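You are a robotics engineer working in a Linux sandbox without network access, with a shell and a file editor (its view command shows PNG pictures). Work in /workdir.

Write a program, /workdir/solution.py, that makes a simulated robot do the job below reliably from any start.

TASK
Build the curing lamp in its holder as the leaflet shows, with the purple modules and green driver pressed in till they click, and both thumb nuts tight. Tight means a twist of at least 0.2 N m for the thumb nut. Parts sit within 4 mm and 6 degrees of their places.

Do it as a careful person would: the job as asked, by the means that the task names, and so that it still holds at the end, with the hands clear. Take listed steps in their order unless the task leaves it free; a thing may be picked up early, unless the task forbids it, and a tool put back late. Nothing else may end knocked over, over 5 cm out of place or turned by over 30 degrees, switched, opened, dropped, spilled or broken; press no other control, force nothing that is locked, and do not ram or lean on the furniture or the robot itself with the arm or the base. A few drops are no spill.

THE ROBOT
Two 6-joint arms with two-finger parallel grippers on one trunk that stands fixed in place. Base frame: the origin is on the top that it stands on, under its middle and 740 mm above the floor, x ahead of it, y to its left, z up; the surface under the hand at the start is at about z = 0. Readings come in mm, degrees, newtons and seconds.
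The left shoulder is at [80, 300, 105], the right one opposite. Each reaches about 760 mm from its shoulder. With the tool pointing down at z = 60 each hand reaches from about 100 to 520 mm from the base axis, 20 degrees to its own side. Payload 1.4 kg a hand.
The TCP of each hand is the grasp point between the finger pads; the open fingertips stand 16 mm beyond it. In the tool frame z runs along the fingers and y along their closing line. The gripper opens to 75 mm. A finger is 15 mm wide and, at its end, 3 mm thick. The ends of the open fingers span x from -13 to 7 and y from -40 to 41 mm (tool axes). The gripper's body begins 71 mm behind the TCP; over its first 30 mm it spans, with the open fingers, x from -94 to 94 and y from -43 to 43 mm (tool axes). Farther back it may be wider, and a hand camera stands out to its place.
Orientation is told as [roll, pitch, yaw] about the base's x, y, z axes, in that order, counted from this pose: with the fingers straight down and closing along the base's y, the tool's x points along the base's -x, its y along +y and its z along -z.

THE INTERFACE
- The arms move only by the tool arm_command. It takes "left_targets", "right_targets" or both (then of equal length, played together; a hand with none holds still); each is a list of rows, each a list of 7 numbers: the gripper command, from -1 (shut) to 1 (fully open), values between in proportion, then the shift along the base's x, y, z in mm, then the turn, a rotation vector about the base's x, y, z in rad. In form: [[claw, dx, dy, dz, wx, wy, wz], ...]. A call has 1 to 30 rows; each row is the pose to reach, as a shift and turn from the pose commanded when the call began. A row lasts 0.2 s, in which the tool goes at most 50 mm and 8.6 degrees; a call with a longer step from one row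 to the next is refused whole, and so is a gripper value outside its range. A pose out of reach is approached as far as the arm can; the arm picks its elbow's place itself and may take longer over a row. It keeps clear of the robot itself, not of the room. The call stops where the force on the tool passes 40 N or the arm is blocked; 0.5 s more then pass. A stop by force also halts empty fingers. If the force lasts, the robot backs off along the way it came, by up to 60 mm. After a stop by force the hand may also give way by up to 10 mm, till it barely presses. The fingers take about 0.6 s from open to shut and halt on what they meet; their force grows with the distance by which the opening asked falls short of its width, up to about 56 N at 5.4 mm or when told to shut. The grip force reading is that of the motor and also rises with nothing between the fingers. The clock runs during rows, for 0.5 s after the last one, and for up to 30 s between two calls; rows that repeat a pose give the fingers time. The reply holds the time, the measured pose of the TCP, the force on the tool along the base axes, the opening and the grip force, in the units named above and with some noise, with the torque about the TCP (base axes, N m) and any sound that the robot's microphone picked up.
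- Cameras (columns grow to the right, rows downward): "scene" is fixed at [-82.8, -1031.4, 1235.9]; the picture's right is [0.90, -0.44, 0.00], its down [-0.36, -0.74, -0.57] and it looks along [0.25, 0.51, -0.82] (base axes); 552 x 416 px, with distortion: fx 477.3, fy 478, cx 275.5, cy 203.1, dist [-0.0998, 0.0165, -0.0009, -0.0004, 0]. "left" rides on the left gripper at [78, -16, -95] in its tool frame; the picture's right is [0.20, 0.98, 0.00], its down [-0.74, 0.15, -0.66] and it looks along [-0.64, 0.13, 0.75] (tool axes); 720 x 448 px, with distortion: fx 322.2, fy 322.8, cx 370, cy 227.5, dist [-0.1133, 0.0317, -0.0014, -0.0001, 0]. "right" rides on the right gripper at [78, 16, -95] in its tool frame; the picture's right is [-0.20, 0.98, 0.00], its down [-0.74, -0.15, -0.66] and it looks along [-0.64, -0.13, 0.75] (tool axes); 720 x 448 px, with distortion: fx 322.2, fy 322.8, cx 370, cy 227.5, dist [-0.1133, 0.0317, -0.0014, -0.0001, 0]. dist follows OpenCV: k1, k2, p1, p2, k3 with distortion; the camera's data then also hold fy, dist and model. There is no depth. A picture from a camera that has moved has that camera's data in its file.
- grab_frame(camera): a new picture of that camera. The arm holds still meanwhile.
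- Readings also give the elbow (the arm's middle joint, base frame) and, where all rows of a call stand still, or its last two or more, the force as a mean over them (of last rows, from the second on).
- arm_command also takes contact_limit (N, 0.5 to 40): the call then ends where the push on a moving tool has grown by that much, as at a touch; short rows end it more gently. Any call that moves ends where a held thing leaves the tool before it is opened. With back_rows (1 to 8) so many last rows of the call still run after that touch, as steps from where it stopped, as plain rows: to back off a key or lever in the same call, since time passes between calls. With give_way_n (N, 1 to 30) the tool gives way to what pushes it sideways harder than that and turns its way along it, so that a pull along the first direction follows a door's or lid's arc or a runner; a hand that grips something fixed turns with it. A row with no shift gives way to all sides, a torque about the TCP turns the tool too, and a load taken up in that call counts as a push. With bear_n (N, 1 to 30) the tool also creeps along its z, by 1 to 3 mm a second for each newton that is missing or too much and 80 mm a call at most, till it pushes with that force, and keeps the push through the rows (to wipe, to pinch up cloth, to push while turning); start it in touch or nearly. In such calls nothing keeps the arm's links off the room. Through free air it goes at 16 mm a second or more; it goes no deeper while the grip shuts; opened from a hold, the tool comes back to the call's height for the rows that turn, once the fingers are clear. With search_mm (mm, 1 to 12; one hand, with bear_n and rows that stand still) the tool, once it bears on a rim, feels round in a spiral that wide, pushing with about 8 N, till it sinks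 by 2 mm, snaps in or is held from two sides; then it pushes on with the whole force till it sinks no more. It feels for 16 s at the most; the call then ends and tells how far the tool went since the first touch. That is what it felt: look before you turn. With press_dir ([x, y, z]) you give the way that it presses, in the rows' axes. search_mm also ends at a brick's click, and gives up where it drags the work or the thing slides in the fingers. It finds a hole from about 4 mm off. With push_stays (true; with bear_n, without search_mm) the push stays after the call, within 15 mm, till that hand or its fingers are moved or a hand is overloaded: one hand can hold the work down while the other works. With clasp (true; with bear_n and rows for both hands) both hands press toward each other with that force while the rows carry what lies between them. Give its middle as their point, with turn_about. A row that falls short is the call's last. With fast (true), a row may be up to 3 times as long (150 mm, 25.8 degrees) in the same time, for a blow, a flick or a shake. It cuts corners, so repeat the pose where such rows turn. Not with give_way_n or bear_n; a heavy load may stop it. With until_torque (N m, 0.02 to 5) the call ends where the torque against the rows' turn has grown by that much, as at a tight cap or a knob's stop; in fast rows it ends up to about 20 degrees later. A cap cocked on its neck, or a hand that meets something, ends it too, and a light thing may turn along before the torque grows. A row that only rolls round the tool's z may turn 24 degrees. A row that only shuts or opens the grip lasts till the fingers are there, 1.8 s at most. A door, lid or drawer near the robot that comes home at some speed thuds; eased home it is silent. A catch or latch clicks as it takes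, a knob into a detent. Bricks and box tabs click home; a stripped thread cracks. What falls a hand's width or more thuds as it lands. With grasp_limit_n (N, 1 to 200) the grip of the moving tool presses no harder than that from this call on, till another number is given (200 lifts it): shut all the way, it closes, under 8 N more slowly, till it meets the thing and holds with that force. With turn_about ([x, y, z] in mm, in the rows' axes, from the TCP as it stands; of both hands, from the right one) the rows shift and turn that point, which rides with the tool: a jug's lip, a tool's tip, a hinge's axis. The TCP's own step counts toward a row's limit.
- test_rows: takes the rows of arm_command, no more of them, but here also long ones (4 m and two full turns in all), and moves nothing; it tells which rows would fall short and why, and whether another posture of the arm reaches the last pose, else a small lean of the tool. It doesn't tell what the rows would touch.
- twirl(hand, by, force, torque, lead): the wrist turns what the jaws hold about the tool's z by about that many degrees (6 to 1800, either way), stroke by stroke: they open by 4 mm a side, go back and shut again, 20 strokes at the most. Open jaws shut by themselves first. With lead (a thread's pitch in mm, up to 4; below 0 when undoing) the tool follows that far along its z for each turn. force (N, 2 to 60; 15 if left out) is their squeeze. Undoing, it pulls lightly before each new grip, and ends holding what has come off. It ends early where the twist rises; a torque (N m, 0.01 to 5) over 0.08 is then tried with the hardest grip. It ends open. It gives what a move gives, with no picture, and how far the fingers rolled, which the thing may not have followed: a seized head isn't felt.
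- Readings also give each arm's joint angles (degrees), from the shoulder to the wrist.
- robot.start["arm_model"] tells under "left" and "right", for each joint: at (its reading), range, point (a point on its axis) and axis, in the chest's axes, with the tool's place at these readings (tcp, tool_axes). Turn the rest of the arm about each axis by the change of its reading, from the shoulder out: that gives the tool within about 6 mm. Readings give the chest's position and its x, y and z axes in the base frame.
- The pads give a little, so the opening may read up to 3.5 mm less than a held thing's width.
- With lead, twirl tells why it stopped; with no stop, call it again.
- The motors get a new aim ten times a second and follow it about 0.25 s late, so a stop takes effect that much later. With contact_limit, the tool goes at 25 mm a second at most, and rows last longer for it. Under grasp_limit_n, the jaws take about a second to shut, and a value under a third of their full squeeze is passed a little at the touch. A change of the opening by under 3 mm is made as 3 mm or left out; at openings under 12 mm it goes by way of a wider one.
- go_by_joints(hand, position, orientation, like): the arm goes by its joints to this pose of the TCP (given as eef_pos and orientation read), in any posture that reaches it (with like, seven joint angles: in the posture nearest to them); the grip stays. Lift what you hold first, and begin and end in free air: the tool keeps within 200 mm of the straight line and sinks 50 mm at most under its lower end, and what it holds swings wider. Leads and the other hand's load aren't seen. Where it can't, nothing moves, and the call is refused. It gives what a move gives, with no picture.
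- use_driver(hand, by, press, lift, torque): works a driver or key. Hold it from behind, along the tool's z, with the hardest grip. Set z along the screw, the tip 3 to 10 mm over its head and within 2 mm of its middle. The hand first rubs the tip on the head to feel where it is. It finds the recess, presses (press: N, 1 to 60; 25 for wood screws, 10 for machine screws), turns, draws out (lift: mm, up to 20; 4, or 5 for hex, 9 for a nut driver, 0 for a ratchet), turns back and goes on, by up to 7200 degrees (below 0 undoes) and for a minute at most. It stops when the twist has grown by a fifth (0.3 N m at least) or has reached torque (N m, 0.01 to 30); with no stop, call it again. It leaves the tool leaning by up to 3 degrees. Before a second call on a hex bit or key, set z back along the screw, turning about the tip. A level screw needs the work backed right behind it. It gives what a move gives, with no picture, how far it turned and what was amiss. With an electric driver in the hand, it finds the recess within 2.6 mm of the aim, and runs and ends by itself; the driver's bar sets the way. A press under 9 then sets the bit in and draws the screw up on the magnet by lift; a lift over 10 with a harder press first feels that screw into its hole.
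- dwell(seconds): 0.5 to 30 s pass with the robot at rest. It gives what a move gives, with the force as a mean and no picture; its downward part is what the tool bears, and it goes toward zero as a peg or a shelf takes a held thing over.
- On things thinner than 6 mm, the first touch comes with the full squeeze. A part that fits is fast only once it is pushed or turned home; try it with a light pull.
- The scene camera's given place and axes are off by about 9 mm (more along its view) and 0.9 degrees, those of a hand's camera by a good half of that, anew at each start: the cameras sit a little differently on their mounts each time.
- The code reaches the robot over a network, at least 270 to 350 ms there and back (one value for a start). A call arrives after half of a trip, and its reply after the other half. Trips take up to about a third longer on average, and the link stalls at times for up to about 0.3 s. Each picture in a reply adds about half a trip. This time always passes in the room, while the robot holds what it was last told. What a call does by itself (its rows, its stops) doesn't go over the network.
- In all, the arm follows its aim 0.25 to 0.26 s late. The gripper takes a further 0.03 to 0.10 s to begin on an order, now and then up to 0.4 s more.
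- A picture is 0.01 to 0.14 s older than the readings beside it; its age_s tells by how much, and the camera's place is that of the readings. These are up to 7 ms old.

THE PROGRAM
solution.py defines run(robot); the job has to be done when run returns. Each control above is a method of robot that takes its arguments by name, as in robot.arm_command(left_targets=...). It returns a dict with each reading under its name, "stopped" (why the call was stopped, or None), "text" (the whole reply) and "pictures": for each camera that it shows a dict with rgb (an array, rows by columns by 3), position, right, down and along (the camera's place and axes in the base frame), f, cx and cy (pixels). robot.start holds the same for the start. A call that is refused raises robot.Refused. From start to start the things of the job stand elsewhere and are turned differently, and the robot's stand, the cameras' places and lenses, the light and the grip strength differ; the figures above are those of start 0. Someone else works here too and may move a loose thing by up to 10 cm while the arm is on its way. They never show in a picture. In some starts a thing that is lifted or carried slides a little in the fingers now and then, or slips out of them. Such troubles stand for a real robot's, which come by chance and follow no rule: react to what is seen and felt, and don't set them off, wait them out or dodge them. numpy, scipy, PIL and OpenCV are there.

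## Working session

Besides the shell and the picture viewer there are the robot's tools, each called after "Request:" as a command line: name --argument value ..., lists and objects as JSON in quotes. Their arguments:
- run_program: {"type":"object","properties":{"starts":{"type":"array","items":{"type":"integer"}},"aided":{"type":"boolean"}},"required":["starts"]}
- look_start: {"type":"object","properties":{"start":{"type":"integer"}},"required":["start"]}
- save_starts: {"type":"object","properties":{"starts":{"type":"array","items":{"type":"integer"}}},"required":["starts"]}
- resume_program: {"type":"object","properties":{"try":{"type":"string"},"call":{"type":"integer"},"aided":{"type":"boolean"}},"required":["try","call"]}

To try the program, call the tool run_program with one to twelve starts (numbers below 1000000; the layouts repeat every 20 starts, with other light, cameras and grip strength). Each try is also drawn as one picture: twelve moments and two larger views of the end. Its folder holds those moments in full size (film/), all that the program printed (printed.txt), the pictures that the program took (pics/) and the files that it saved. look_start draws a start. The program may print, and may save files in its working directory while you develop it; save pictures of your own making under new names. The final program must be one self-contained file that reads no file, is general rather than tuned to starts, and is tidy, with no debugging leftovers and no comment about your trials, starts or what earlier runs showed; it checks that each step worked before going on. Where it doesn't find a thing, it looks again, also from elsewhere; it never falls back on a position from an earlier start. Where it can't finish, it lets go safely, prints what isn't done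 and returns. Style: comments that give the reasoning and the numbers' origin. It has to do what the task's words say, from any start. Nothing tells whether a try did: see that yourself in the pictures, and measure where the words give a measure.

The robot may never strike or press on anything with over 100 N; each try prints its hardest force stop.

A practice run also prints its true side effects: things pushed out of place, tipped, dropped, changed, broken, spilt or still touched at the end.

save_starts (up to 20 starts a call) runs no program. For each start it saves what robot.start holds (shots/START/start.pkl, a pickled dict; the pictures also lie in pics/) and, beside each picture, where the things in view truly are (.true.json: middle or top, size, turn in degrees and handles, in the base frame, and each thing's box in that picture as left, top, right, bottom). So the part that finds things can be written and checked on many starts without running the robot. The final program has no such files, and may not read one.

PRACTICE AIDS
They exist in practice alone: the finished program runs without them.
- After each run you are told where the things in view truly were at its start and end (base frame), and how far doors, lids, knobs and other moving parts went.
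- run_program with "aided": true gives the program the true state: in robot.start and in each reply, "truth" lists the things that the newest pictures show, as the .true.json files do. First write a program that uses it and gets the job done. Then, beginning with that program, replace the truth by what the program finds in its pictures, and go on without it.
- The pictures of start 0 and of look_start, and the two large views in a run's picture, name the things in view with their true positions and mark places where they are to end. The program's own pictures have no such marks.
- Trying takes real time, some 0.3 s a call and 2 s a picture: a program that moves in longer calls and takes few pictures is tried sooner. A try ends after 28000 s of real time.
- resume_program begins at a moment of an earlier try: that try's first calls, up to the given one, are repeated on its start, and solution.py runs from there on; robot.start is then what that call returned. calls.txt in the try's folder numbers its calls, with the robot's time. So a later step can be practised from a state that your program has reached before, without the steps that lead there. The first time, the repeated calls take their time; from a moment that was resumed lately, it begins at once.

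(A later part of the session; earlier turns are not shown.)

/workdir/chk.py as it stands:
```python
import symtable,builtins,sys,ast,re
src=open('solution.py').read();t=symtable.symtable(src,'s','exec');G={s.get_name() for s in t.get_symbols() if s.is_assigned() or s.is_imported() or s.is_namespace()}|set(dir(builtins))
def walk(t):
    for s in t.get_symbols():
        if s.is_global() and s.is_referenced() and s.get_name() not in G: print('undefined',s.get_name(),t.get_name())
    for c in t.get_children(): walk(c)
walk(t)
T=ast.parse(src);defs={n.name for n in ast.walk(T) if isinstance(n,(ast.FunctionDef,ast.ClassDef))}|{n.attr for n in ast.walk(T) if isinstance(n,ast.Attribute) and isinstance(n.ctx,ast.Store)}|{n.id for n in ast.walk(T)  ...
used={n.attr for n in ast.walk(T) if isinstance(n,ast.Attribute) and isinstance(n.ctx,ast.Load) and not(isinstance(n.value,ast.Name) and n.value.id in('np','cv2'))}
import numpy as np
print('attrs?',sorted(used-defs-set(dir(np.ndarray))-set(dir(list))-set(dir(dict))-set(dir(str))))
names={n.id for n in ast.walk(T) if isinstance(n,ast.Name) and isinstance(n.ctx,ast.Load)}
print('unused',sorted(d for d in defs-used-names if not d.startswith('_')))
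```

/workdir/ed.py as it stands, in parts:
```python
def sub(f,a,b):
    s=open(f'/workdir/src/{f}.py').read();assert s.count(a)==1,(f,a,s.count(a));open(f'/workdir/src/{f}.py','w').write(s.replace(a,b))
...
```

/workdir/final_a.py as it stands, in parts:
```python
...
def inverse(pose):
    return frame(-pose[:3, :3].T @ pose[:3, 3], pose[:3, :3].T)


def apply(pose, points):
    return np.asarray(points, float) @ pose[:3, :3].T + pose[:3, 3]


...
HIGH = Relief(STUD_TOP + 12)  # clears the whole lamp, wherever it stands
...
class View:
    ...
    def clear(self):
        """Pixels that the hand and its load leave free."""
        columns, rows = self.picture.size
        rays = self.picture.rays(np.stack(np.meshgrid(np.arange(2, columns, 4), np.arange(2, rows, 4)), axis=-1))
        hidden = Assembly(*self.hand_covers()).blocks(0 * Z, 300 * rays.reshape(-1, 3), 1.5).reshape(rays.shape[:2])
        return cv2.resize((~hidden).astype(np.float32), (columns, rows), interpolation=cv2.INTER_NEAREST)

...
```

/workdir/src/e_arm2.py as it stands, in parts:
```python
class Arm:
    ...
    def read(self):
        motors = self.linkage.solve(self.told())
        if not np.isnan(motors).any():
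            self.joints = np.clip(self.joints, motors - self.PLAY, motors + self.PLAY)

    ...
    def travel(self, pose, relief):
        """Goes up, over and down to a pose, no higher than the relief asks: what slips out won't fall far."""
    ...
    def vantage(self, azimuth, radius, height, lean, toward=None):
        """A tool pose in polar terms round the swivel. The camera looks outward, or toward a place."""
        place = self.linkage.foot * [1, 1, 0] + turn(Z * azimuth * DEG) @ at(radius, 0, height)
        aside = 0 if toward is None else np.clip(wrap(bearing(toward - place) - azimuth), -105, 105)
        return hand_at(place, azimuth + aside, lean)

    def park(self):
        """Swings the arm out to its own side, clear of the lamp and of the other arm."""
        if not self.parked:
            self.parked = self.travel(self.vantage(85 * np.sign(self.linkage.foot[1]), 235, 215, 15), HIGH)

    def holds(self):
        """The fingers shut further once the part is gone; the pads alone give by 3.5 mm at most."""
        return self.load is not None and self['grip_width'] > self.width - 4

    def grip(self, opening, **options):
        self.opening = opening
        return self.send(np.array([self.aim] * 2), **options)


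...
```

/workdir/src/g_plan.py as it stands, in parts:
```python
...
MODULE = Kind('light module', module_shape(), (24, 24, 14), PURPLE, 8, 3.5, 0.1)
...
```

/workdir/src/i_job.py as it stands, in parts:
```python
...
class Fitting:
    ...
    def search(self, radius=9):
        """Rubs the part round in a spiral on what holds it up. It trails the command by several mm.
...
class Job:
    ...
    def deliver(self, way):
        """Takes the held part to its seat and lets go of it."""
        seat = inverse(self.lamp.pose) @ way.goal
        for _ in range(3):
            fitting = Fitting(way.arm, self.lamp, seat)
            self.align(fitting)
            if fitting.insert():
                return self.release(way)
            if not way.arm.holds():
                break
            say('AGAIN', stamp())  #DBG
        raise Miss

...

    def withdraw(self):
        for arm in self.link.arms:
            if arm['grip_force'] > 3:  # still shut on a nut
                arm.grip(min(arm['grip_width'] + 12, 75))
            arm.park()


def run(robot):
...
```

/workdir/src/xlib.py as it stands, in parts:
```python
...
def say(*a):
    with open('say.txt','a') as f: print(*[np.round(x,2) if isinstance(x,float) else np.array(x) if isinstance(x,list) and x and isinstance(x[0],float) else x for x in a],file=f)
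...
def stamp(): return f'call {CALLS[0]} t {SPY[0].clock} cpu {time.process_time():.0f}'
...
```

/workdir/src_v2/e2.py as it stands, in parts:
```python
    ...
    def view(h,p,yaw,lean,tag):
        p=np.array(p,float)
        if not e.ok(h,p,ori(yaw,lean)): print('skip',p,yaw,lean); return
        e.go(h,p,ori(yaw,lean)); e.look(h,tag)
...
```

```bash
cd /workdir && cat src/e_arm2.py; cat mk.py
```

```text
class Arm:
    """An arm's readings and its moves. Poses are true ones, as far as it is calibrated."""

    # Play between motor and link in degrees, each way. Gravity takes it up in the level joints.
    PLAY = np.array([0.13, 0, 0, 0, 0.07, 0.04])
    # Degrees by which friction makes each joint trail its command, and their change with each metre of reach.
    LAG, LAG_BY_REACH = np.array([0.24, 0.14, 0.5, 0.22, 0.4, 0.3]), np.array([0, 0.88, -0.7, 0, 0, 0])
    # Turns of the joints that add up to a descent of some 10 mm, and in which none stands still.
    APPROACH = np.array([0.7, 0.7, 1, -1.5, 0.9, 0.9])
    # The joints are springs; N m a degree, from how far they stay behind in a push.
    STIFFNESS = np.array([1.4, 1.4, 1.4, 0.17, 0.17, 0.17])
    ROW_MM, ROW_DEG = 40, 7  # inside the limits of a row, 50 mm and 8.6 degrees

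    def __init__(self, link, side):
        self.link, self.side = link, side
        start = link.reply
        self.linkage = Linkage(start['arm_model'][side], np.array(start['chest position']))
        # Where the joints are, where they are wanted, and what the motors were told to that end.
        self.joints = self.aim = self.command = self.linkage.solve(self.told())
        self.errors = np.zeros(18)  # of the arm's foot (6), the joints (6) and the camera's mount (6)
        self.seat = inverse(self.told()) @ Picture(start['pictures'][side]).told
        self.opening = self['grip_width']
        self.load, self.width = None, 0.0  # the part in the hand, and the opening at which it was taken
        self.heading = np.zeros(6)         # the way each joint last turned, from -1 to 1; 0 if not known
        self.trim = np.zeros(6)            # what this arm's lag differs by from the usual
        self.astray = self.parked = False

    def __getitem__(self, reading):
        return self.link.reply[f'{self.side}_{reading}']

    def told(self):
        return frame(self['eef_pos'], Rotation.from_euler('xyz', self['orientation'], degrees=True).as_matrix() @ DOWN)

    def read(self):
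        motors = self.linkage.solve(self.told())
        if not np.isnan(motors).any():
            self.joints = np.clip(self.joints, motors - self.PLAY, motors + self.PLAY)

    def base(self):
        return frame(self.linkage.foot) @ nudge(self.errors[:6]) @ frame(-self.linkage.foot)

    def mount(self):
        """The camera in the tool's frame."""
        return self.seat @ nudge(self.errors[12:])

    def frames(self, joints):
        return self.linkage.frames(joints + self.errors[6:12], self.base())

    def pose(self, joints=None):
        return self.frames(self.joints if joints is None else joints)[-1]

    def solve(self, pose):
        return self.linkage.solve(inverse(self.base()) @ pose) - self.errors[6:12]

    def radius(self, pose):
        return np.linalg.norm((pose[:3, 3] - self.linkage.foot)[:2])

    def give(self, joints, force=0 * Z):
        """Degrees by which the joints yield when the tool pushes with a force and bears its load."""
        return self.linkage.torques(joints, force + Z * (self.load.kind.weight if self.load else 0)) / self.STIFFNESS

    def spring(self, force):
        """How far the command must lie above the tool for it to pull up with so many newtons."""
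        return (self.pose(self.aim + self.give(self.aim, force * Z)) - self.pose(self.aim))[2, 3]

    def send(self, postures, forces=0 * Z, **options):
        """Plays one row for each posture. Returns whether all of them were played out."""
        forces = np.broadcast_to(forces, (len(postures), 3))
        commands = [joints + self.give(joints, force) for joints, force in zip(postures, forces)]
        claw = min(self.opening / 37.5 - 1, 1)  # -1 is shut, 1 is 75 mm
        for first in range(0, len(commands), 30):
            begin, batch = self.linkage.pose(self.command), commands[first:first + 30]
            rows = [[claw, *(pose[:3, 3] - begin[:3, 3]), *turn_vector(pose[:3, :3] @ begin[:3, :3].T)]
                    for pose in map(self.linkage.pose, batch)]
            reply = self.link.call('arm_command', **{f'{self.side}_targets': np.round(rows, 5).tolist()}, **options)
            if reply['stopped'] or 'out of reach' in reply['text']:
                self.regain()
                return False
            self.command = batch[-1]
        self.aim = postures[-1]
        return True

    def regain(self):
        """A stop leaves the command at an unknown place. A move by the joints, to where they are, sets it anew."""
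        self.aim, self.command, self.astray = self.joints, self.joints, True
        pose = self.linkage.pose(self.joints)
        angles = Rotation.from_matrix(pose[:3, :3] @ DOWN).as_euler('xyz', degrees=True)
        self.link.call('go_by_joints', hand=self.side, position=pose[:3, 3].tolist(), orientation=angles.tolist(),
                       like=[float(angle) for angle in self['joint angles']])

    def follow(self, *legs, pace=1.0, **options):
        """Goes along legs of closely spaced postures, easing into and out of each."""
        postures, self.heading = [self.aim], np.zeros(6)
        for leg in legs:
            path = np.vstack([postures[-1], leg])
            poses = [self.linkage.pose(joints) for joints in path]
            steps = np.array([step_of(inverse(a) @ b) for a, b in zip(poses, poses[1:])])
            rows = np.maximum(np.linalg.norm(steps[:, :3], axis=1) / self.ROW_MM,
                              np.linalg.norm(steps[:, 3:], axis=1) / self.ROW_DEG) / pace
            marks = np.r_[0, np.cumsum(rows + 1e-9)]
            speed = np.r_[0.5, np.ones(int(marks[-1])), 0.5]
            spots = np.cumsum(speed) / speed.sum() * marks[-1]
            postures += list(np.array([np.interp(spots, marks, column) for column in path.T]).T)
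        return self.send(np.array(postures[1:]), **options)

    def line(self, pose):
        """Postures along the straight way from the command to a pose."""
        begin = self.pose(self.aim)
        step = step_of(inverse(begin) @ pose)
        count = 2 + int(max(np.linalg.norm(step[:3]) / 10, np.linalg.norm(step[3:]) / 2))
        return np.array([self.nearest(begin @ nudge(step * share)) for share in np.linspace(0, 1, count)[1:]])

    def nearest(self, pose):
        """The posture for a pose. Where the wrist can't keep its attitude so far out, the tool leans outward."""
        outward = unit((pose[:3, 3] - self.linkage.foot) * [1, 1, 0])
        low, high = self.linkage.limits.T
        for lean in np.arange(0, 60, 0.5):
            joints = self.solve(frame(pose[:3, 3], turn(np.cross(outward, Z) * lean * DEG) @ pose[:3, :3]))
            if joints[3] < high[3] - 2 and joints[2] > low[2] + 10:
                return np.clip(joints, low + 1.5, high - 1.5)
        return self.aim

    def go(self, pose, pace=1.0, **options):
        return self.follow(self.line(pose), pace=pace, **options)

    def crossing(self, begin, end):
        """Tool poses from one posture to another: on the straight line, but round the arm's own foot."""
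        foot = self.linkage.foot
        first, last = (self.pose(joints)[:3, 3] - foot for joints in (begin, end))
        least = min(200, np.linalg.norm(first[:2]), np.linalg.norm(last[:2]))
        for share in np.linspace(0, 1, 40):
            place, pose = first + share * (last - first), self.pose(begin + share * (end - begin))
            place[:2] *= max(1, least / np.linalg.norm(place[:2]))
            yield frame(foot + place, turn(Z * (bearing(place) - bearing(pose[:3, 3] - foot)) * DEG) @ pose[:3, :3])

    def travel(self, pose, relief):
        """Goes up, over and down to a pose, no higher than the relief asks: what slips out won't fall far."""
        self.astray = self.parked = False
        poses = list(self.crossing(self.aim, self.nearest(pose)))
        points = np.r_[hand_shape(round(self['grip_width'])).points[::4],
                       apply(self.load.grip, self.load.shape.points) if self.load else [16 * Z]]
        places = np.array([pose[:3, 3] for pose in poses])
        heights = places[:, 2] + [max(0, relief.lack(apply(pose, points))) for pose in poses]
        apart = np.linalg.norm(places[:, None, :2] - places[:, :2], axis=-1)
        heights = (heights - apart).max(axis=1)  # slopes of 45 degrees
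        up, down = ([shifted(poses[end], rise * Z) for rise in np.arange(0, heights[end] - places[end, 2], 10)]
                    for end in (0, -1))
        over = [shifted(pose, rise * Z) for pose, rise in zip(poses, heights - places[:, 2])]
        legs = (up + over[:1], over, over[-1:] + down[::-1])
        return self.follow(*[np.array([self.nearest(pose) for pose in leg]) for leg in legs if len(leg) > 1],
                           pace=0.7 if self.load else 1.0)

    def lag(self):
        return self.LAG + self.LAG_BY_REACH * self.radius(self.pose()) / 1000 + self.trim

    def settle(self, pose, tolerance):
        """Brings the tool onto a pose close by, in free air.

        Each joint comes from one side, so its lag is known but for chance; a few tries take care of that.
        """
        want = self.nearest(pose)
        for count in range(5):
            miss = (self.pose() - self.pose(want))[:3, 3]
            note('settle', count, tolerance, miss, self.trim)  #DBG
            near = np.linalg.norm(miss[:2]) < tolerance * (1 + count / 8) and abs(miss[2]) < max(1.5, tolerance)
            if near and self.heading.any():
                return
            self.heading = np.sign(self.APPROACH)
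            lead = self.lag() * self.heading
            start = want - self.APPROACH - lead
            there = np.linspace(self.aim, start, 2 + int(np.abs(start - self.aim).max() / 2))[1:]
            down = want + lead - np.outer(np.r_[np.linspace(1, 0, 7), 0], self.APPROACH)
            if not self.send(np.vstack([there, start, down])):
                return
            self.aim, short = want, (want - self.joints) * self.heading
            if np.abs(short).max() < 1:  # more than that isn't the usual friction
                self.trim = np.clip(self.trim + 0.3 * short, -0.3, 0.3)
        say('UNSETTLED', (self.pose() - self.pose(want))[:3, 3], tolerance)  #DBG

    def creep(self, poses, forces=0 * Z):
        """Plays small steps on from a settled pose, each joint led by its lag."""
        want, led = np.array([self.nearest(pose) for pose in poses]), []
        for joints, step in zip(want, np.diff(np.r_[[self.aim], want], axis=0)):
            self.heading = np.clip(self.heading + step / 0.15, -1, 1)
            led.append(joints + self.lag() * self.heading)
        if self.send(led, forces):
            self.aim = want[-1]

    def descend(self, tool, top, bottom):
        """Goes down the poses tool(height), 8 mm at a time, so that a finger can only land lightly on something."""
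        heights = np.linspace(top, bottom, 2 + int((top - bottom) / 8))
        # Friction alone holds the tool back with up to 3 N, which is a long way where the arm is stretched.
        slack = max(4.5, self.spring(3))
        for upper, lower in zip(heights, heights[1:]):
            self.creep([tool(height) for height in np.r_[np.linspace(upper, lower, 4)[1:], lower]])
            note('descend', (self.pose() - tool(lower))[:3, 3])  #DBG
            if self.astray or self.pose()[2, 3] > tool(lower)[2, 3] + slack:
                return False
        return True

    def overlook(self, place, aside=0):
        """The vantage from which a place and some 15 cm round it are in view."""
        way = (place - self.linkage.foot)[:2]
        radius = np.clip(np.linalg.norm(way) - 150, 120, 380)
        return bearing(way) + aside, radius, min(190, radius + 45), 10 + (radius - 180) / 15

    def vantage(self, azimuth, radius, height, lean, toward=None):
        """A tool pose in polar terms round the swivel. The camera looks outward, or toward a place."""
        place = self.linkage.foot * [1, 1, 0] + turn(Z * azimuth * DEG) @ at(radius, 0, height)
        aside = 0 if toward is None else np.clip(wrap(bearing(toward - place) - azimuth), -105, 105)
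        return hand_at(place, azimuth + aside, lean)

    def park(self):
        """Swings the arm out to its own side, clear of the lamp and of the other arm."""
        if not self.parked:
            self.parked = self.travel(self.vantage(85 * np.sign(self.linkage.foot[1]), 235, 215, 15), HIGH)

    def holds(self):
        """The fingers shut further once the part is gone; the pads alone give by 3.5 mm at most."""
        return self.load is not None and self['grip_width'] > self.width - 4

    def grip(self, opening, **options):
        self.opening = opening
        return self.send(np.array([self.aim] * 2), **options)


class Link:
    """The robot, with its latest reply."""

    def __init__(self, robot):
        self.robot, self.reply, self.snaps = robot, robot.start, 0
        self.arms = [Arm(self, side) for side in ('right', 'left')]

    def call(self, control, **arguments):
        try:
            self.reply = getattr(self.robot, control)(**arguments)
        except self.robot.Refused as refusal:  # nothing has moved, so the readings hold
            say('REFUSED', control, refusal)  #DBG
            self.reply = {**self.reply, 'stopped': str(refusal), 'text': ''}
        self.snaps += 'snap' in self.reply['text']
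        for arm in self.arms:
            arm.read()
        return self.reply


def hand_at(place, yaw=0.0, lean=0.0):
    """Tool pose: the camera's side faces away from the yaw, and the fingertips lean toward it."""
    return frame(place, turn(Z * yaw * DEG) @ turn(-Y * lean * DEG) @ DOWN)


#!/usr/bin/env python
"""mk.py [final | resume-file]"""
import sys,re,py_compile
arg=sys.argv[1] if len(sys.argv)>1 else ''
R=lambda n:open(f'/workdir/src/{n}.py').read().strip('\n')+'\n\n\n'
head=''.join(map(R,'a_geom b_shape c_parts d_picture e_arm e_arm2 f_view g_plan h_find'.split()));job=R('i_job')
if arg=='final':
    s=''.join(l.replace('#FINAL ','') for l in (head+job).splitlines(True) if not l.rstrip().endswith('#DBG'))
else:
    if arg=="-": arg=""
    if arg: job=job.replace('    job = Job(robot)\n','    job = None\n')
    s=head+f'RESUME={arg!r}\n'+R('xlib')+job+(R(sys.argv[2]) if len(sys.argv)>2 else '')
open('/workdir/solution.py','w').write(s.rstrip('\n')+'\n');py_compile.compile('/workdir/solution.py',doraise=True)
```

```bash
cd /workdir && tail -30 runs/043_start211/calls.txt | cut -c1-200; tail -5 runs/043_start211/printed.txt | cut -c1-300; ls runs/043_start211/film
```

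```text
450 1056.8 s arm_command
451 1058.2 s arm_command
452 1061.7 s arm_command
453 1063.5 s arm_command
454 1067.7 s arm_command
455 1069.1 s arm_command
456 1072.5 s arm_command
457 1074.3 s arm_command
458 1078.7 s arm_command
459 1080.2 s arm_command
460 1083.7 s arm_command
461 1085.3 s arm_command
462 1089.5 s arm_command
463 1091.1 s arm_command
464 1094.5 s arm_command
465 1096.4 s arm_command
466 1098.0 s arm_command
467 1099.1 s go_by_joints
468 1100.5 s arm_command
469 1102.1 s arm_command
470 1103.5 s arm_command
471 1104.7 s arm_command
472 1105.9 s arm_command
473 1107.2 s arm_command
474 1108.5 s arm_command
475 1110.2 s arm_command
476 1111.8 s arm_command
477 1113.1 s arm_command
478 1120.1 s arm_command
479 1121.8 s arm_command
Done: 4 clicks heard, nuts tightened to 0.41 0.48 N m
left 0 call 477 t 1113.1 cpu 235
00_0s.png
01_40s.png
02_106s.png
03_153s.png
04_192s.png
05_276s.png
06_344s.png
07_486s.png
08_603s.png
09_830s.png
10_971s.png
11_1122s.png
```

```bash
cd /workdir && cat > t50.py <<'E'
import glob,re
rows=[]
for f in sorted(glob.glob('runs/0[34]*_start*/say.txt')):
    kind=None;tip=None;pr=[]
    L=open(f).read().split('\n')
    for i,l in enumerate(L):
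        if l.startswith('== '): kind=l[3:9]
        m=re.search(r'^in hand.* tip (\S+)',l)
        if m: tip=float(m.group(1))
        if l.startswith('press') and kind=='light ' and not L[i+1].startswith('press'):
            rows.append((tip,l.split()[1],l.split()[2],f.split('/')[1]))
rows=[r for r in rows if r[0] is not None]
rows.sort()
print(len(rows))
for r in rows[:22]: print(r)
print([r for r in rows if r[2]=='False'])
import numpy as np
print(np.percentile([r[0] for r in rows],[1,5,25,50,75,95,99]))
E
python t50.py
```

```text
120
(4.4, '26', 'False', '043_start213')
(4.4, '26', 'False', '043_start213')
(4.4, '26', 'False', '043_start213')
(5.3, '26', 'True', '043_start217')
(5.4, '19', 'True', '030_start80')
(6.2, '19', 'True', '030_start82')
(6.3, '19', 'True', '030_start86')
(6.4, '19', 'True', '036_start95')
(6.6, '19', 'True', '036_start77')
(6.6, '19', 'True', '043_start212')
(6.6, '19', 'True', '043_start218')
(6.7, '19', 'True', '030_start84')
(6.7, '19', 'True', '036_start94')
(6.8, '19', 'True', '030_start85')
(6.8, '19', 'True', '036_start98')
(6.8, '19', 'True', '043_start213')
(6.8, '19', 'True', '043_start224')
(6.9, '19', 'True', '030_start80')
(6.9, '19', 'True', '030_start81')
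(6.9, '19', 'True', '030_start87')
(6.9, '19', 'True', '036_start99')
(6.9, '19', 'True', '043_start210')
[(4.4, '26', 'False', '043_start213'), (4.4, '26', 'False', '043_start213'), (4.4, '26', 'False', '043_start213')]
[4.4   6.295 7.175 7.6   8.325 8.9   9.281]
```

```bash
cd /workdir && cat ed.py && python - <<'E'
from ed import *
sub('src/e_arm2.py','''    def park(self):
        """Swings the arm out to its own side, clear of the lamp and of the other arm."""
        if not self.parked:
            self.parked = self.travel(self.vantage(85 * np.sign(self.linkage.foot[1]), 235, 215, 15), HIGH)
''','''    def park(self, toward=None):
        """Swings the arm out to its own side, clear of the lamp and of the other arm."""
        if not self.parked:
            self.parked = self.travel(self.vantage(85 * np.sign(self.linkage.foot[1]), 235, 215, 15, toward), HIGH)
''')
sub('src/i_job.py','''    def withdraw(self):
        for arm in self.link.arms:
            if arm['grip_force'] > 3:  # still shut on a nut
                arm.grip(min(arm['grip_width'] + 12, 75))
            arm.park()
''','''    def withdraw(self):
        """Takes the hands well clear. The one that worked last keeps the table in view."""
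        for arm in self.link.arms:
            if arm['grip_force'] > 3:  # still shut on a nut
                arm.grip(min(arm['grip_width'] + 12, 75))
            arm.park(toward=300 * X)
''')
sub('src/i_job.py','''            if not way.arm.holds():
                break
            say('AGAIN', stamp())  #DBG
''','''            # Fingertips that reach within 5 mm of a module's foot land on the socket's rim. That takes a new grasp.
            deep = way.part.kind is MODULE and apply(inverse(way.part.grip), 16 * Z)[2] < 5
            if deep or not way.arm.holds():
                break
            say('AGAIN', stamp())  #DBG
''')
E
grep -n "deep\b" src/i_job.py; ./mk.py /workdir/runs/043_start211/s406.pkl; cat src/xlib.py | head -60; grep -n "^==" runs/043_start211/say.txt | tail -2
```

```text
def sub(f,a,b):
    s=open(f'/workdir/src/{f}.py').read();assert s.count(a)==1,(f,a,s.count(a));open(f'/workdir/src/{f}.py','w').write(s.replace(a,b))
def between(f,a,b,new):
    s=open(f'/workdir/src/{f}.py').read();i=s.index(a);j=s.index(b,i) if b else len(s);open(f'/workdir/src/{f}.py','w').write(s[:i]+new+s[j:])
import pickle,io,os,time
np.set_printoptions(precision=1,suppress=True,linewidth=200)
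LOG=[];CALLS=[0];SPY=[None];OUT=[]
KIND={'light module':MODULE,'reflector':REFLECTOR,'thumb nut':NUT,'driver block':DRIVER,'lamp housing':HOUSING,'glare hood':HOOD,'rod lens':LENS}
class Spy:
    def __init__(s,robot): s.r=robot;s.start=robot.start;s.Refused=robot.Refused;s.truth=robot.start.get('truth');SPY[0]=s;s.clock=0;s.job=None;LOG.append(('start',robot.start))
    def __getattr__(s,n):
        def f(**k):
            t=time.time();r=getattr(s.r,n)(**k);CALLS[0]+=1;s.clock=r.get('clock',s.clock)
            if r.get('truth'): s.truth=r['truth']
            LOG.append(('call',CALLS[0],n,k,{a:b for a,b in r.items() if a!='pictures'},time.time()-t))
            extra=[l for l in r['text'].split('\n') if not l.startswith(('left','right','clock','chest'))]
            if extra and n!='grab_frame' and extra!=['heard: snap']: say('!!',CALLS[0],'|'.join(extra)[:200])
            if n=='grab_frame':
                j=s.job;a=j.link.arms[k['camera']=='left']
                LOG.append(['pic',a.side,'',dict(call=CALLS[0],reply={q:b for q,b in j.link.reply.items() if q!='pictures'},joints=a.joints.copy(),errors=a.errors.copy(),lamp=None if j.lamp is None else j.lamp.pose,done=len(STEPS)-len(j.steps),load=None if a.load is None else (a.load.kind.name,a.load.grip,a.load.taken),loose=[(p.kind.name,p.pose) for p in j.loose]),r['pictures'][a.side],r.get('truth')])
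            return r
        return f
def say(*a):
    with open('say.txt','a') as f: print(*[np.round(x,2) if isinstance(x,float) else np.array(x) if isinstance(x,list) and x and isinstance(x[0],float) else x for x in a],file=f)
def note(*a): LOG.append(('note',CALLS[0])+a)
def mark(tag): [l for l in LOG if l[0]=='pic'][-1][2]=tag
INJECT=[]
def inject(job):
    if INJECT: e=INJECT.pop(0);say('INJECT',e);job.lamp.pose=job.lamp.pose@frame((0,MIDDLE,0))@upright((*e[:2],0),e[2])@frame((0,-MIDDLE,0))
def stamp(): return f'call {CALLS[0]} t {SPY[0].clock} cpu {time.process_time():.0f}'
def true_near(pose,kind,job=None,arm=None):
    if SPY[0].truth is None: return ''
    if job: look(arm)
    c=[k for k in SPY[0].truth if KIND.get(k['name']) is kind]
    if not c: return 'unseen'
    k=min(c,key=lambda k:np.linalg.norm(np.array(k['centre'][:2])-pose[:2,3]));return 'TRUE',k['centre'],k['yaw'],k['tilt'],k['foot_top_z'][0]
SHARED={n:globals()[n] for n in 'MODULE DRIVER REFLECTOR HOUSING LENS HOOD NUT BASE LAMP CAMERA'.split()}
SHARED.update({n+'.shape':k.shape for n,k in list(SHARED.items())[:7]})
def save(job):
    class P(pickle.Pickler):
        def persistent_id(s,o):
            if isinstance(o,Spy): return 'robot'
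            if isinstance(o,type) and globals().get(o.__name__) is o and o.__module__==Spy.__module__: return o.__name__
            for n,v in SHARED.items():
                if v is o: return n
    with open(f's{CALLS[0]}.pkl','wb') as f: P(f).dump((CALLS[0],job))
def restore(job,robot):
    if RESUME:
        class U(pickle.Unpickler):
            def persistent_load(s,p): return robot if p=='robot' else SHARED.get(p) or globals()[p]
        CALLS[0],job=U(open(RESUME,'rb')).load()
        job.upset=getattr(job,'upset',None);job.twists=getattr(job,'twists',[]);job.loose.sort(key=lambda p:-p.merit)
        job.lamp.shape.members=[(s.blank() if s is REFLECTOR.shape else s,p) for s,p in job.lamp.shape.members]
        for a in job.link.arms: a.trim=getattr(a,'trim',np.zeros(6))
    robot.job=job;return job
def finish(job):
    LOG.append(('end',[a.errors for a in job.link.arms],job.calibration.lamp))
    pickle.dump(LOG,open('log.pkl','wb'));print('left',len(job.steps),stamp())
218:== thumb nut right lean 0 cost 7.9 [ 287.5 -655.6    6.7] merit 0.16 known 2 call 334 t 798.8 cpu 229
249:== thumb nut right lean 0 cost 8.6 [ 285.2 -721.8    6. ] merit 0.21 known 1 call 406 t 956.6 cpu 232Traceback (most recent call last):
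  File "<stdin>", line 2, in <module>
  File "/workdir/ed.py", line 2, in sub
    s=open(f'/workdir/src/{f}.py').read();assert s.count(a)==1,(f,a,s.count(a));open(f'/workdir/src/{f}.py','w').write(s.replace(a,b))
      ~~~~^^^^^^^^^^^^^^^^^^^^^^^^
FileNotFoundError: [Errno 2] No such file or directory: '/workdir/src/src/e_arm2.py.py'
```

```bash
cd /workdir && python - <<'E'
from ed import *
sub('e_arm2','''    def park(self):
        """Swings the arm out to its own side, clear of the lamp and of the other arm."""
        if not self.parked:
            self.parked = self.travel(self.vantage(85 * np.sign(self.linkage.foot[1]), 235, 215, 15), HIGH)
''','''    def park(self, toward=None):
        """Swings the arm out to its own side, clear of the lamp and of the other arm."""
        if not self.parked:
            self.parked = self.travel(self.vantage(85 * np.sign(self.linkage.foot[1]), 235, 215, 15, toward), HIGH)
''')
sub('i_job','''    def withdraw(self):
        for arm in self.link.arms:
            if arm['grip_force'] > 3:  # still shut on a nut
                arm.grip(min(arm['grip_width'] + 12, 75))
            arm.park()
''','''    def withdraw(self):
        """Takes the hands well clear. The one that worked last keeps the table in view."""
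        for arm in self.link.arms:
            if arm['grip_force'] > 3:  # still shut on a nut
                arm.grip(min(arm['grip_width'] + 12, 75))
            arm.park(toward=300 * X)
''')
sub('i_job','''            if not way.arm.holds():
                break
            say('AGAIN', stamp())  #DBG
''','''            # Fingertips that reach within 5 mm of a module's foot land on the socket's rim. That takes a new grasp.
            deep = way.part.kind is MODULE and apply(inverse(way.part.grip), 16 * Z)[2] < 5
            if deep or not way.arm.holds():
                break
            say('AGAIN', stamp())  #DBG
''')
E
grep -n "deep\b" src/i_job.py; ./mk.py /workdir/runs/043_start211/s406.pkl; ls runs | tail -3
```

```text
421:            deep = way.part.kind is MODULE and apply(inverse(way.part.grip), 16 * Z)[2] < 5
422:            if deep or not way.arm.holds():
043_start219
043_start224
043_start225
```

Request:
resume_program --try "043_start211" --call 406 --aided true

```text
start 211: the program ran to its end; ended at 1126 s after 75 calls; force stops 0; side effects: none; picture: runs/044_start211/film.png
truly, at the start (base frame, mm): reflector middle [242.0, 71.0, 18.0], turned -65.0 degrees; reflector middle [272.0, 8.0, 18.0], turned -65.0 degrees; reflector middle [302.0, -55.0, 18.0], turned -65.0 degrees; lamp housing middle [339.0, 39.0, 32.0], turned -65.0 degrees; rod lens middle [368.0, -641.0, 22.0], turned 1.0 degrees; glare hood middle [439.0, -640.0, 16.0], turned -89.0 degrees; light module middle [181.0, 42.0, 11.0], turned -65.0 degrees; light module middle [211.0, -21.0, 11.0], turned -65.0 degrees; light module middle [241.0, -84.0, 11.0], turned -65.0 degrees; thumb nut middle [298.0, -648.0, 12.0], turned -89.0 degrees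; thumb nut middle [300.0, -718.0, 12.0], turned -89.0 degrees; driver block middle [302.0, -567.0, 22.0], turned -89.0 degrees; finned lamp base middle [310.0, -300.0, 60.0], turned -90.0 degrees; leaflet middle [646.0, -242.0, 133.0], turned -93.0 degrees; kitting tray middle [279.0, 11.0, 7.0], turned -65.0 degrees; lens cradle middle [368.0, -641.0, 12.0], turned -89.0 degrees
truly, at the end (base frame, mm): lamp housing middle [312.0, -274.0, 74.0], turned -90.0 degrees; rod lens middle [312.0, -276.0, 92.0], turned 0.0 degrees; glare hood middle [311.0, -274.0, 95.0], turned 90.0 degrees; thumb nut middle [311.0, -196.0, 115.0], turned -153.0 degrees; driver block middle [310.0, -399.0, 64.0], turned -90.0 degrees; lens cradle middle [368.0, -641.0, 12.0], turned -89.0 degrees; finned lamp base middle [311.0, -299.0, 60.0], turned -90.0 degrees; kitting tray middle [373.0, -641.0, 7.0], turned -89.0 degrees
Done: 4 clicks heard, nuts tightened to 0.41 0.53 N m
left 0 call 480 t 1120.8 cpu 6
```

View /workdir/runs/044_start211/film.png

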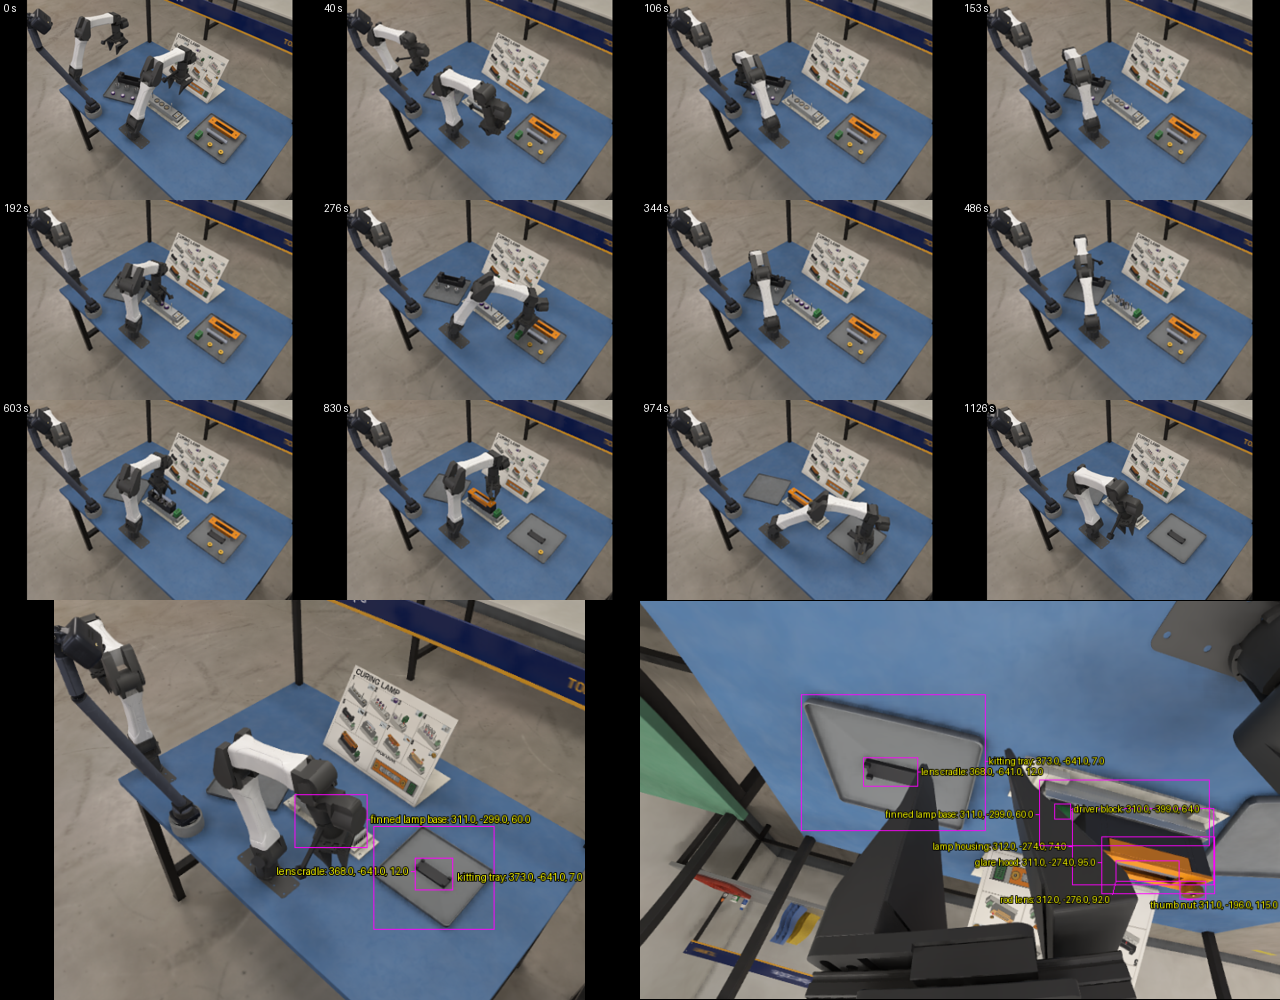

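```bash
cd /workdir && python - <<'E'
from ed import *
sub('i_job','''            arm.park(toward=300 * X)
''','''            arm.park(toward=300 * X)
            arm.grip(4)  # shut fingers hide least
''')
E
./mk.py final && python chk.py; awk 'length>120' solution.py | wc -l; wc -l solution.py; grep -n "DBG\|say(\|note(\|mark(\|pickle\|open(" solution.py; sed -n 1,40p solution.py; tail -25 solution.py
```

```text
attrs? ['Refused', 'as_euler', 'as_matrix', 'as_rotvec', 'equations', 'from_euler', 'from_matrix', 'grab_frame', 'inv', 'matrix_rank', 'neighbors', 'norm', 'simplices']
unused ['run']
0
1934 solution.py
"""Builds the curing lamp in its holder, in the order of the leaflet.

The readings of the arms are some degrees off, while the parts have about a
millimetre of play. So the hand cameras do the measuring:

1. Each hand views the fixed lamp base from five sides, which calibrates its arm.
2. Parts are found by their colour, and placed exactly by fitting their edges.
3. Over the lamp, one picture shows both the held part and its seat.
4. The joints are soft. A push is made by commanding them beyond where they
   stand, so it stays light whatever the part meets.

Each step is checked, by the click, a light pull, the twist or a look. After a
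miss the part is sought anew and the step is tried again.

Lengths are in mm, angles in degrees and forces in N, where nothing else is said.
"""

from functools import cached_property, lru_cache
from itertools import permutations, takewhile

import cv2
import numpy as np
from scipy.spatial import ConvexHull
from scipy.spatial.transform import Rotation

# ---------------------------------------------------------------------------
# Rigid frames (4 x 4 matrices, millimetres)
# ---------------------------------------------------------------------------

X, Y, Z = np.eye(3)
DEG = np.pi / 180


def turn(vector):
    """Rotation matrix of a rotation vector in rad."""
    return cv2.Rodrigues(np.asarray(vector, float))[0]


def turn_vector(rotation):
    return Rotation.from_matrix(rotation).as_rotvec()
            seat = self.mount(kind, frame((0, y, z)))
            if kind is NUT:
                self.tighten(seat)
                seat = shifted(seat, -5.5 * Z)
            # A reflector has play on its module, so its edges are no guide to the lamp.
            self.lamp.shape.members.append((kind.shape.blank() if kind is REFLECTOR else kind.shape, seat))
            self.steps, self.snags, self.upset = self.steps[1:], [], None

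    def withdraw(self):
        """Takes the hands well clear. The one that worked last keeps the table in view."""
        for arm in self.link.arms:
            if arm['grip_force'] > 3:  # still shut on a nut
                arm.grip(min(arm['grip_width'] + 12, 75))
            arm.park(toward=300 * X)
            arm.grip(4)  # shut fingers hide least


def run(robot):
    job = Job(robot)
    try:
        job.build()
        print(f'Done: {job.link.snaps} clicks heard, nuts tightened to', *np.round(job.twists, 2), 'N m')
    except Trouble as trouble:
        print(f'Not done, as {trouble}:', ', '.join(step[0].name for step in job.steps))
    job.withdraw()
```

```bash
cd /workdir && python - <<'E'
from ed import *
sub('i_job','''            arm.grip(4)  # shut fingers hide least


''','''            if arm.parked:
                arm.grip(4)  # shut fingers hide least


''')
E
./mk.py final && python chk.py | tail -1; cp solution.py final_b.py; md5sum solution.py
```

```text
unused ['run']
a8452481be9538822053b61679df3102  solution.py
```

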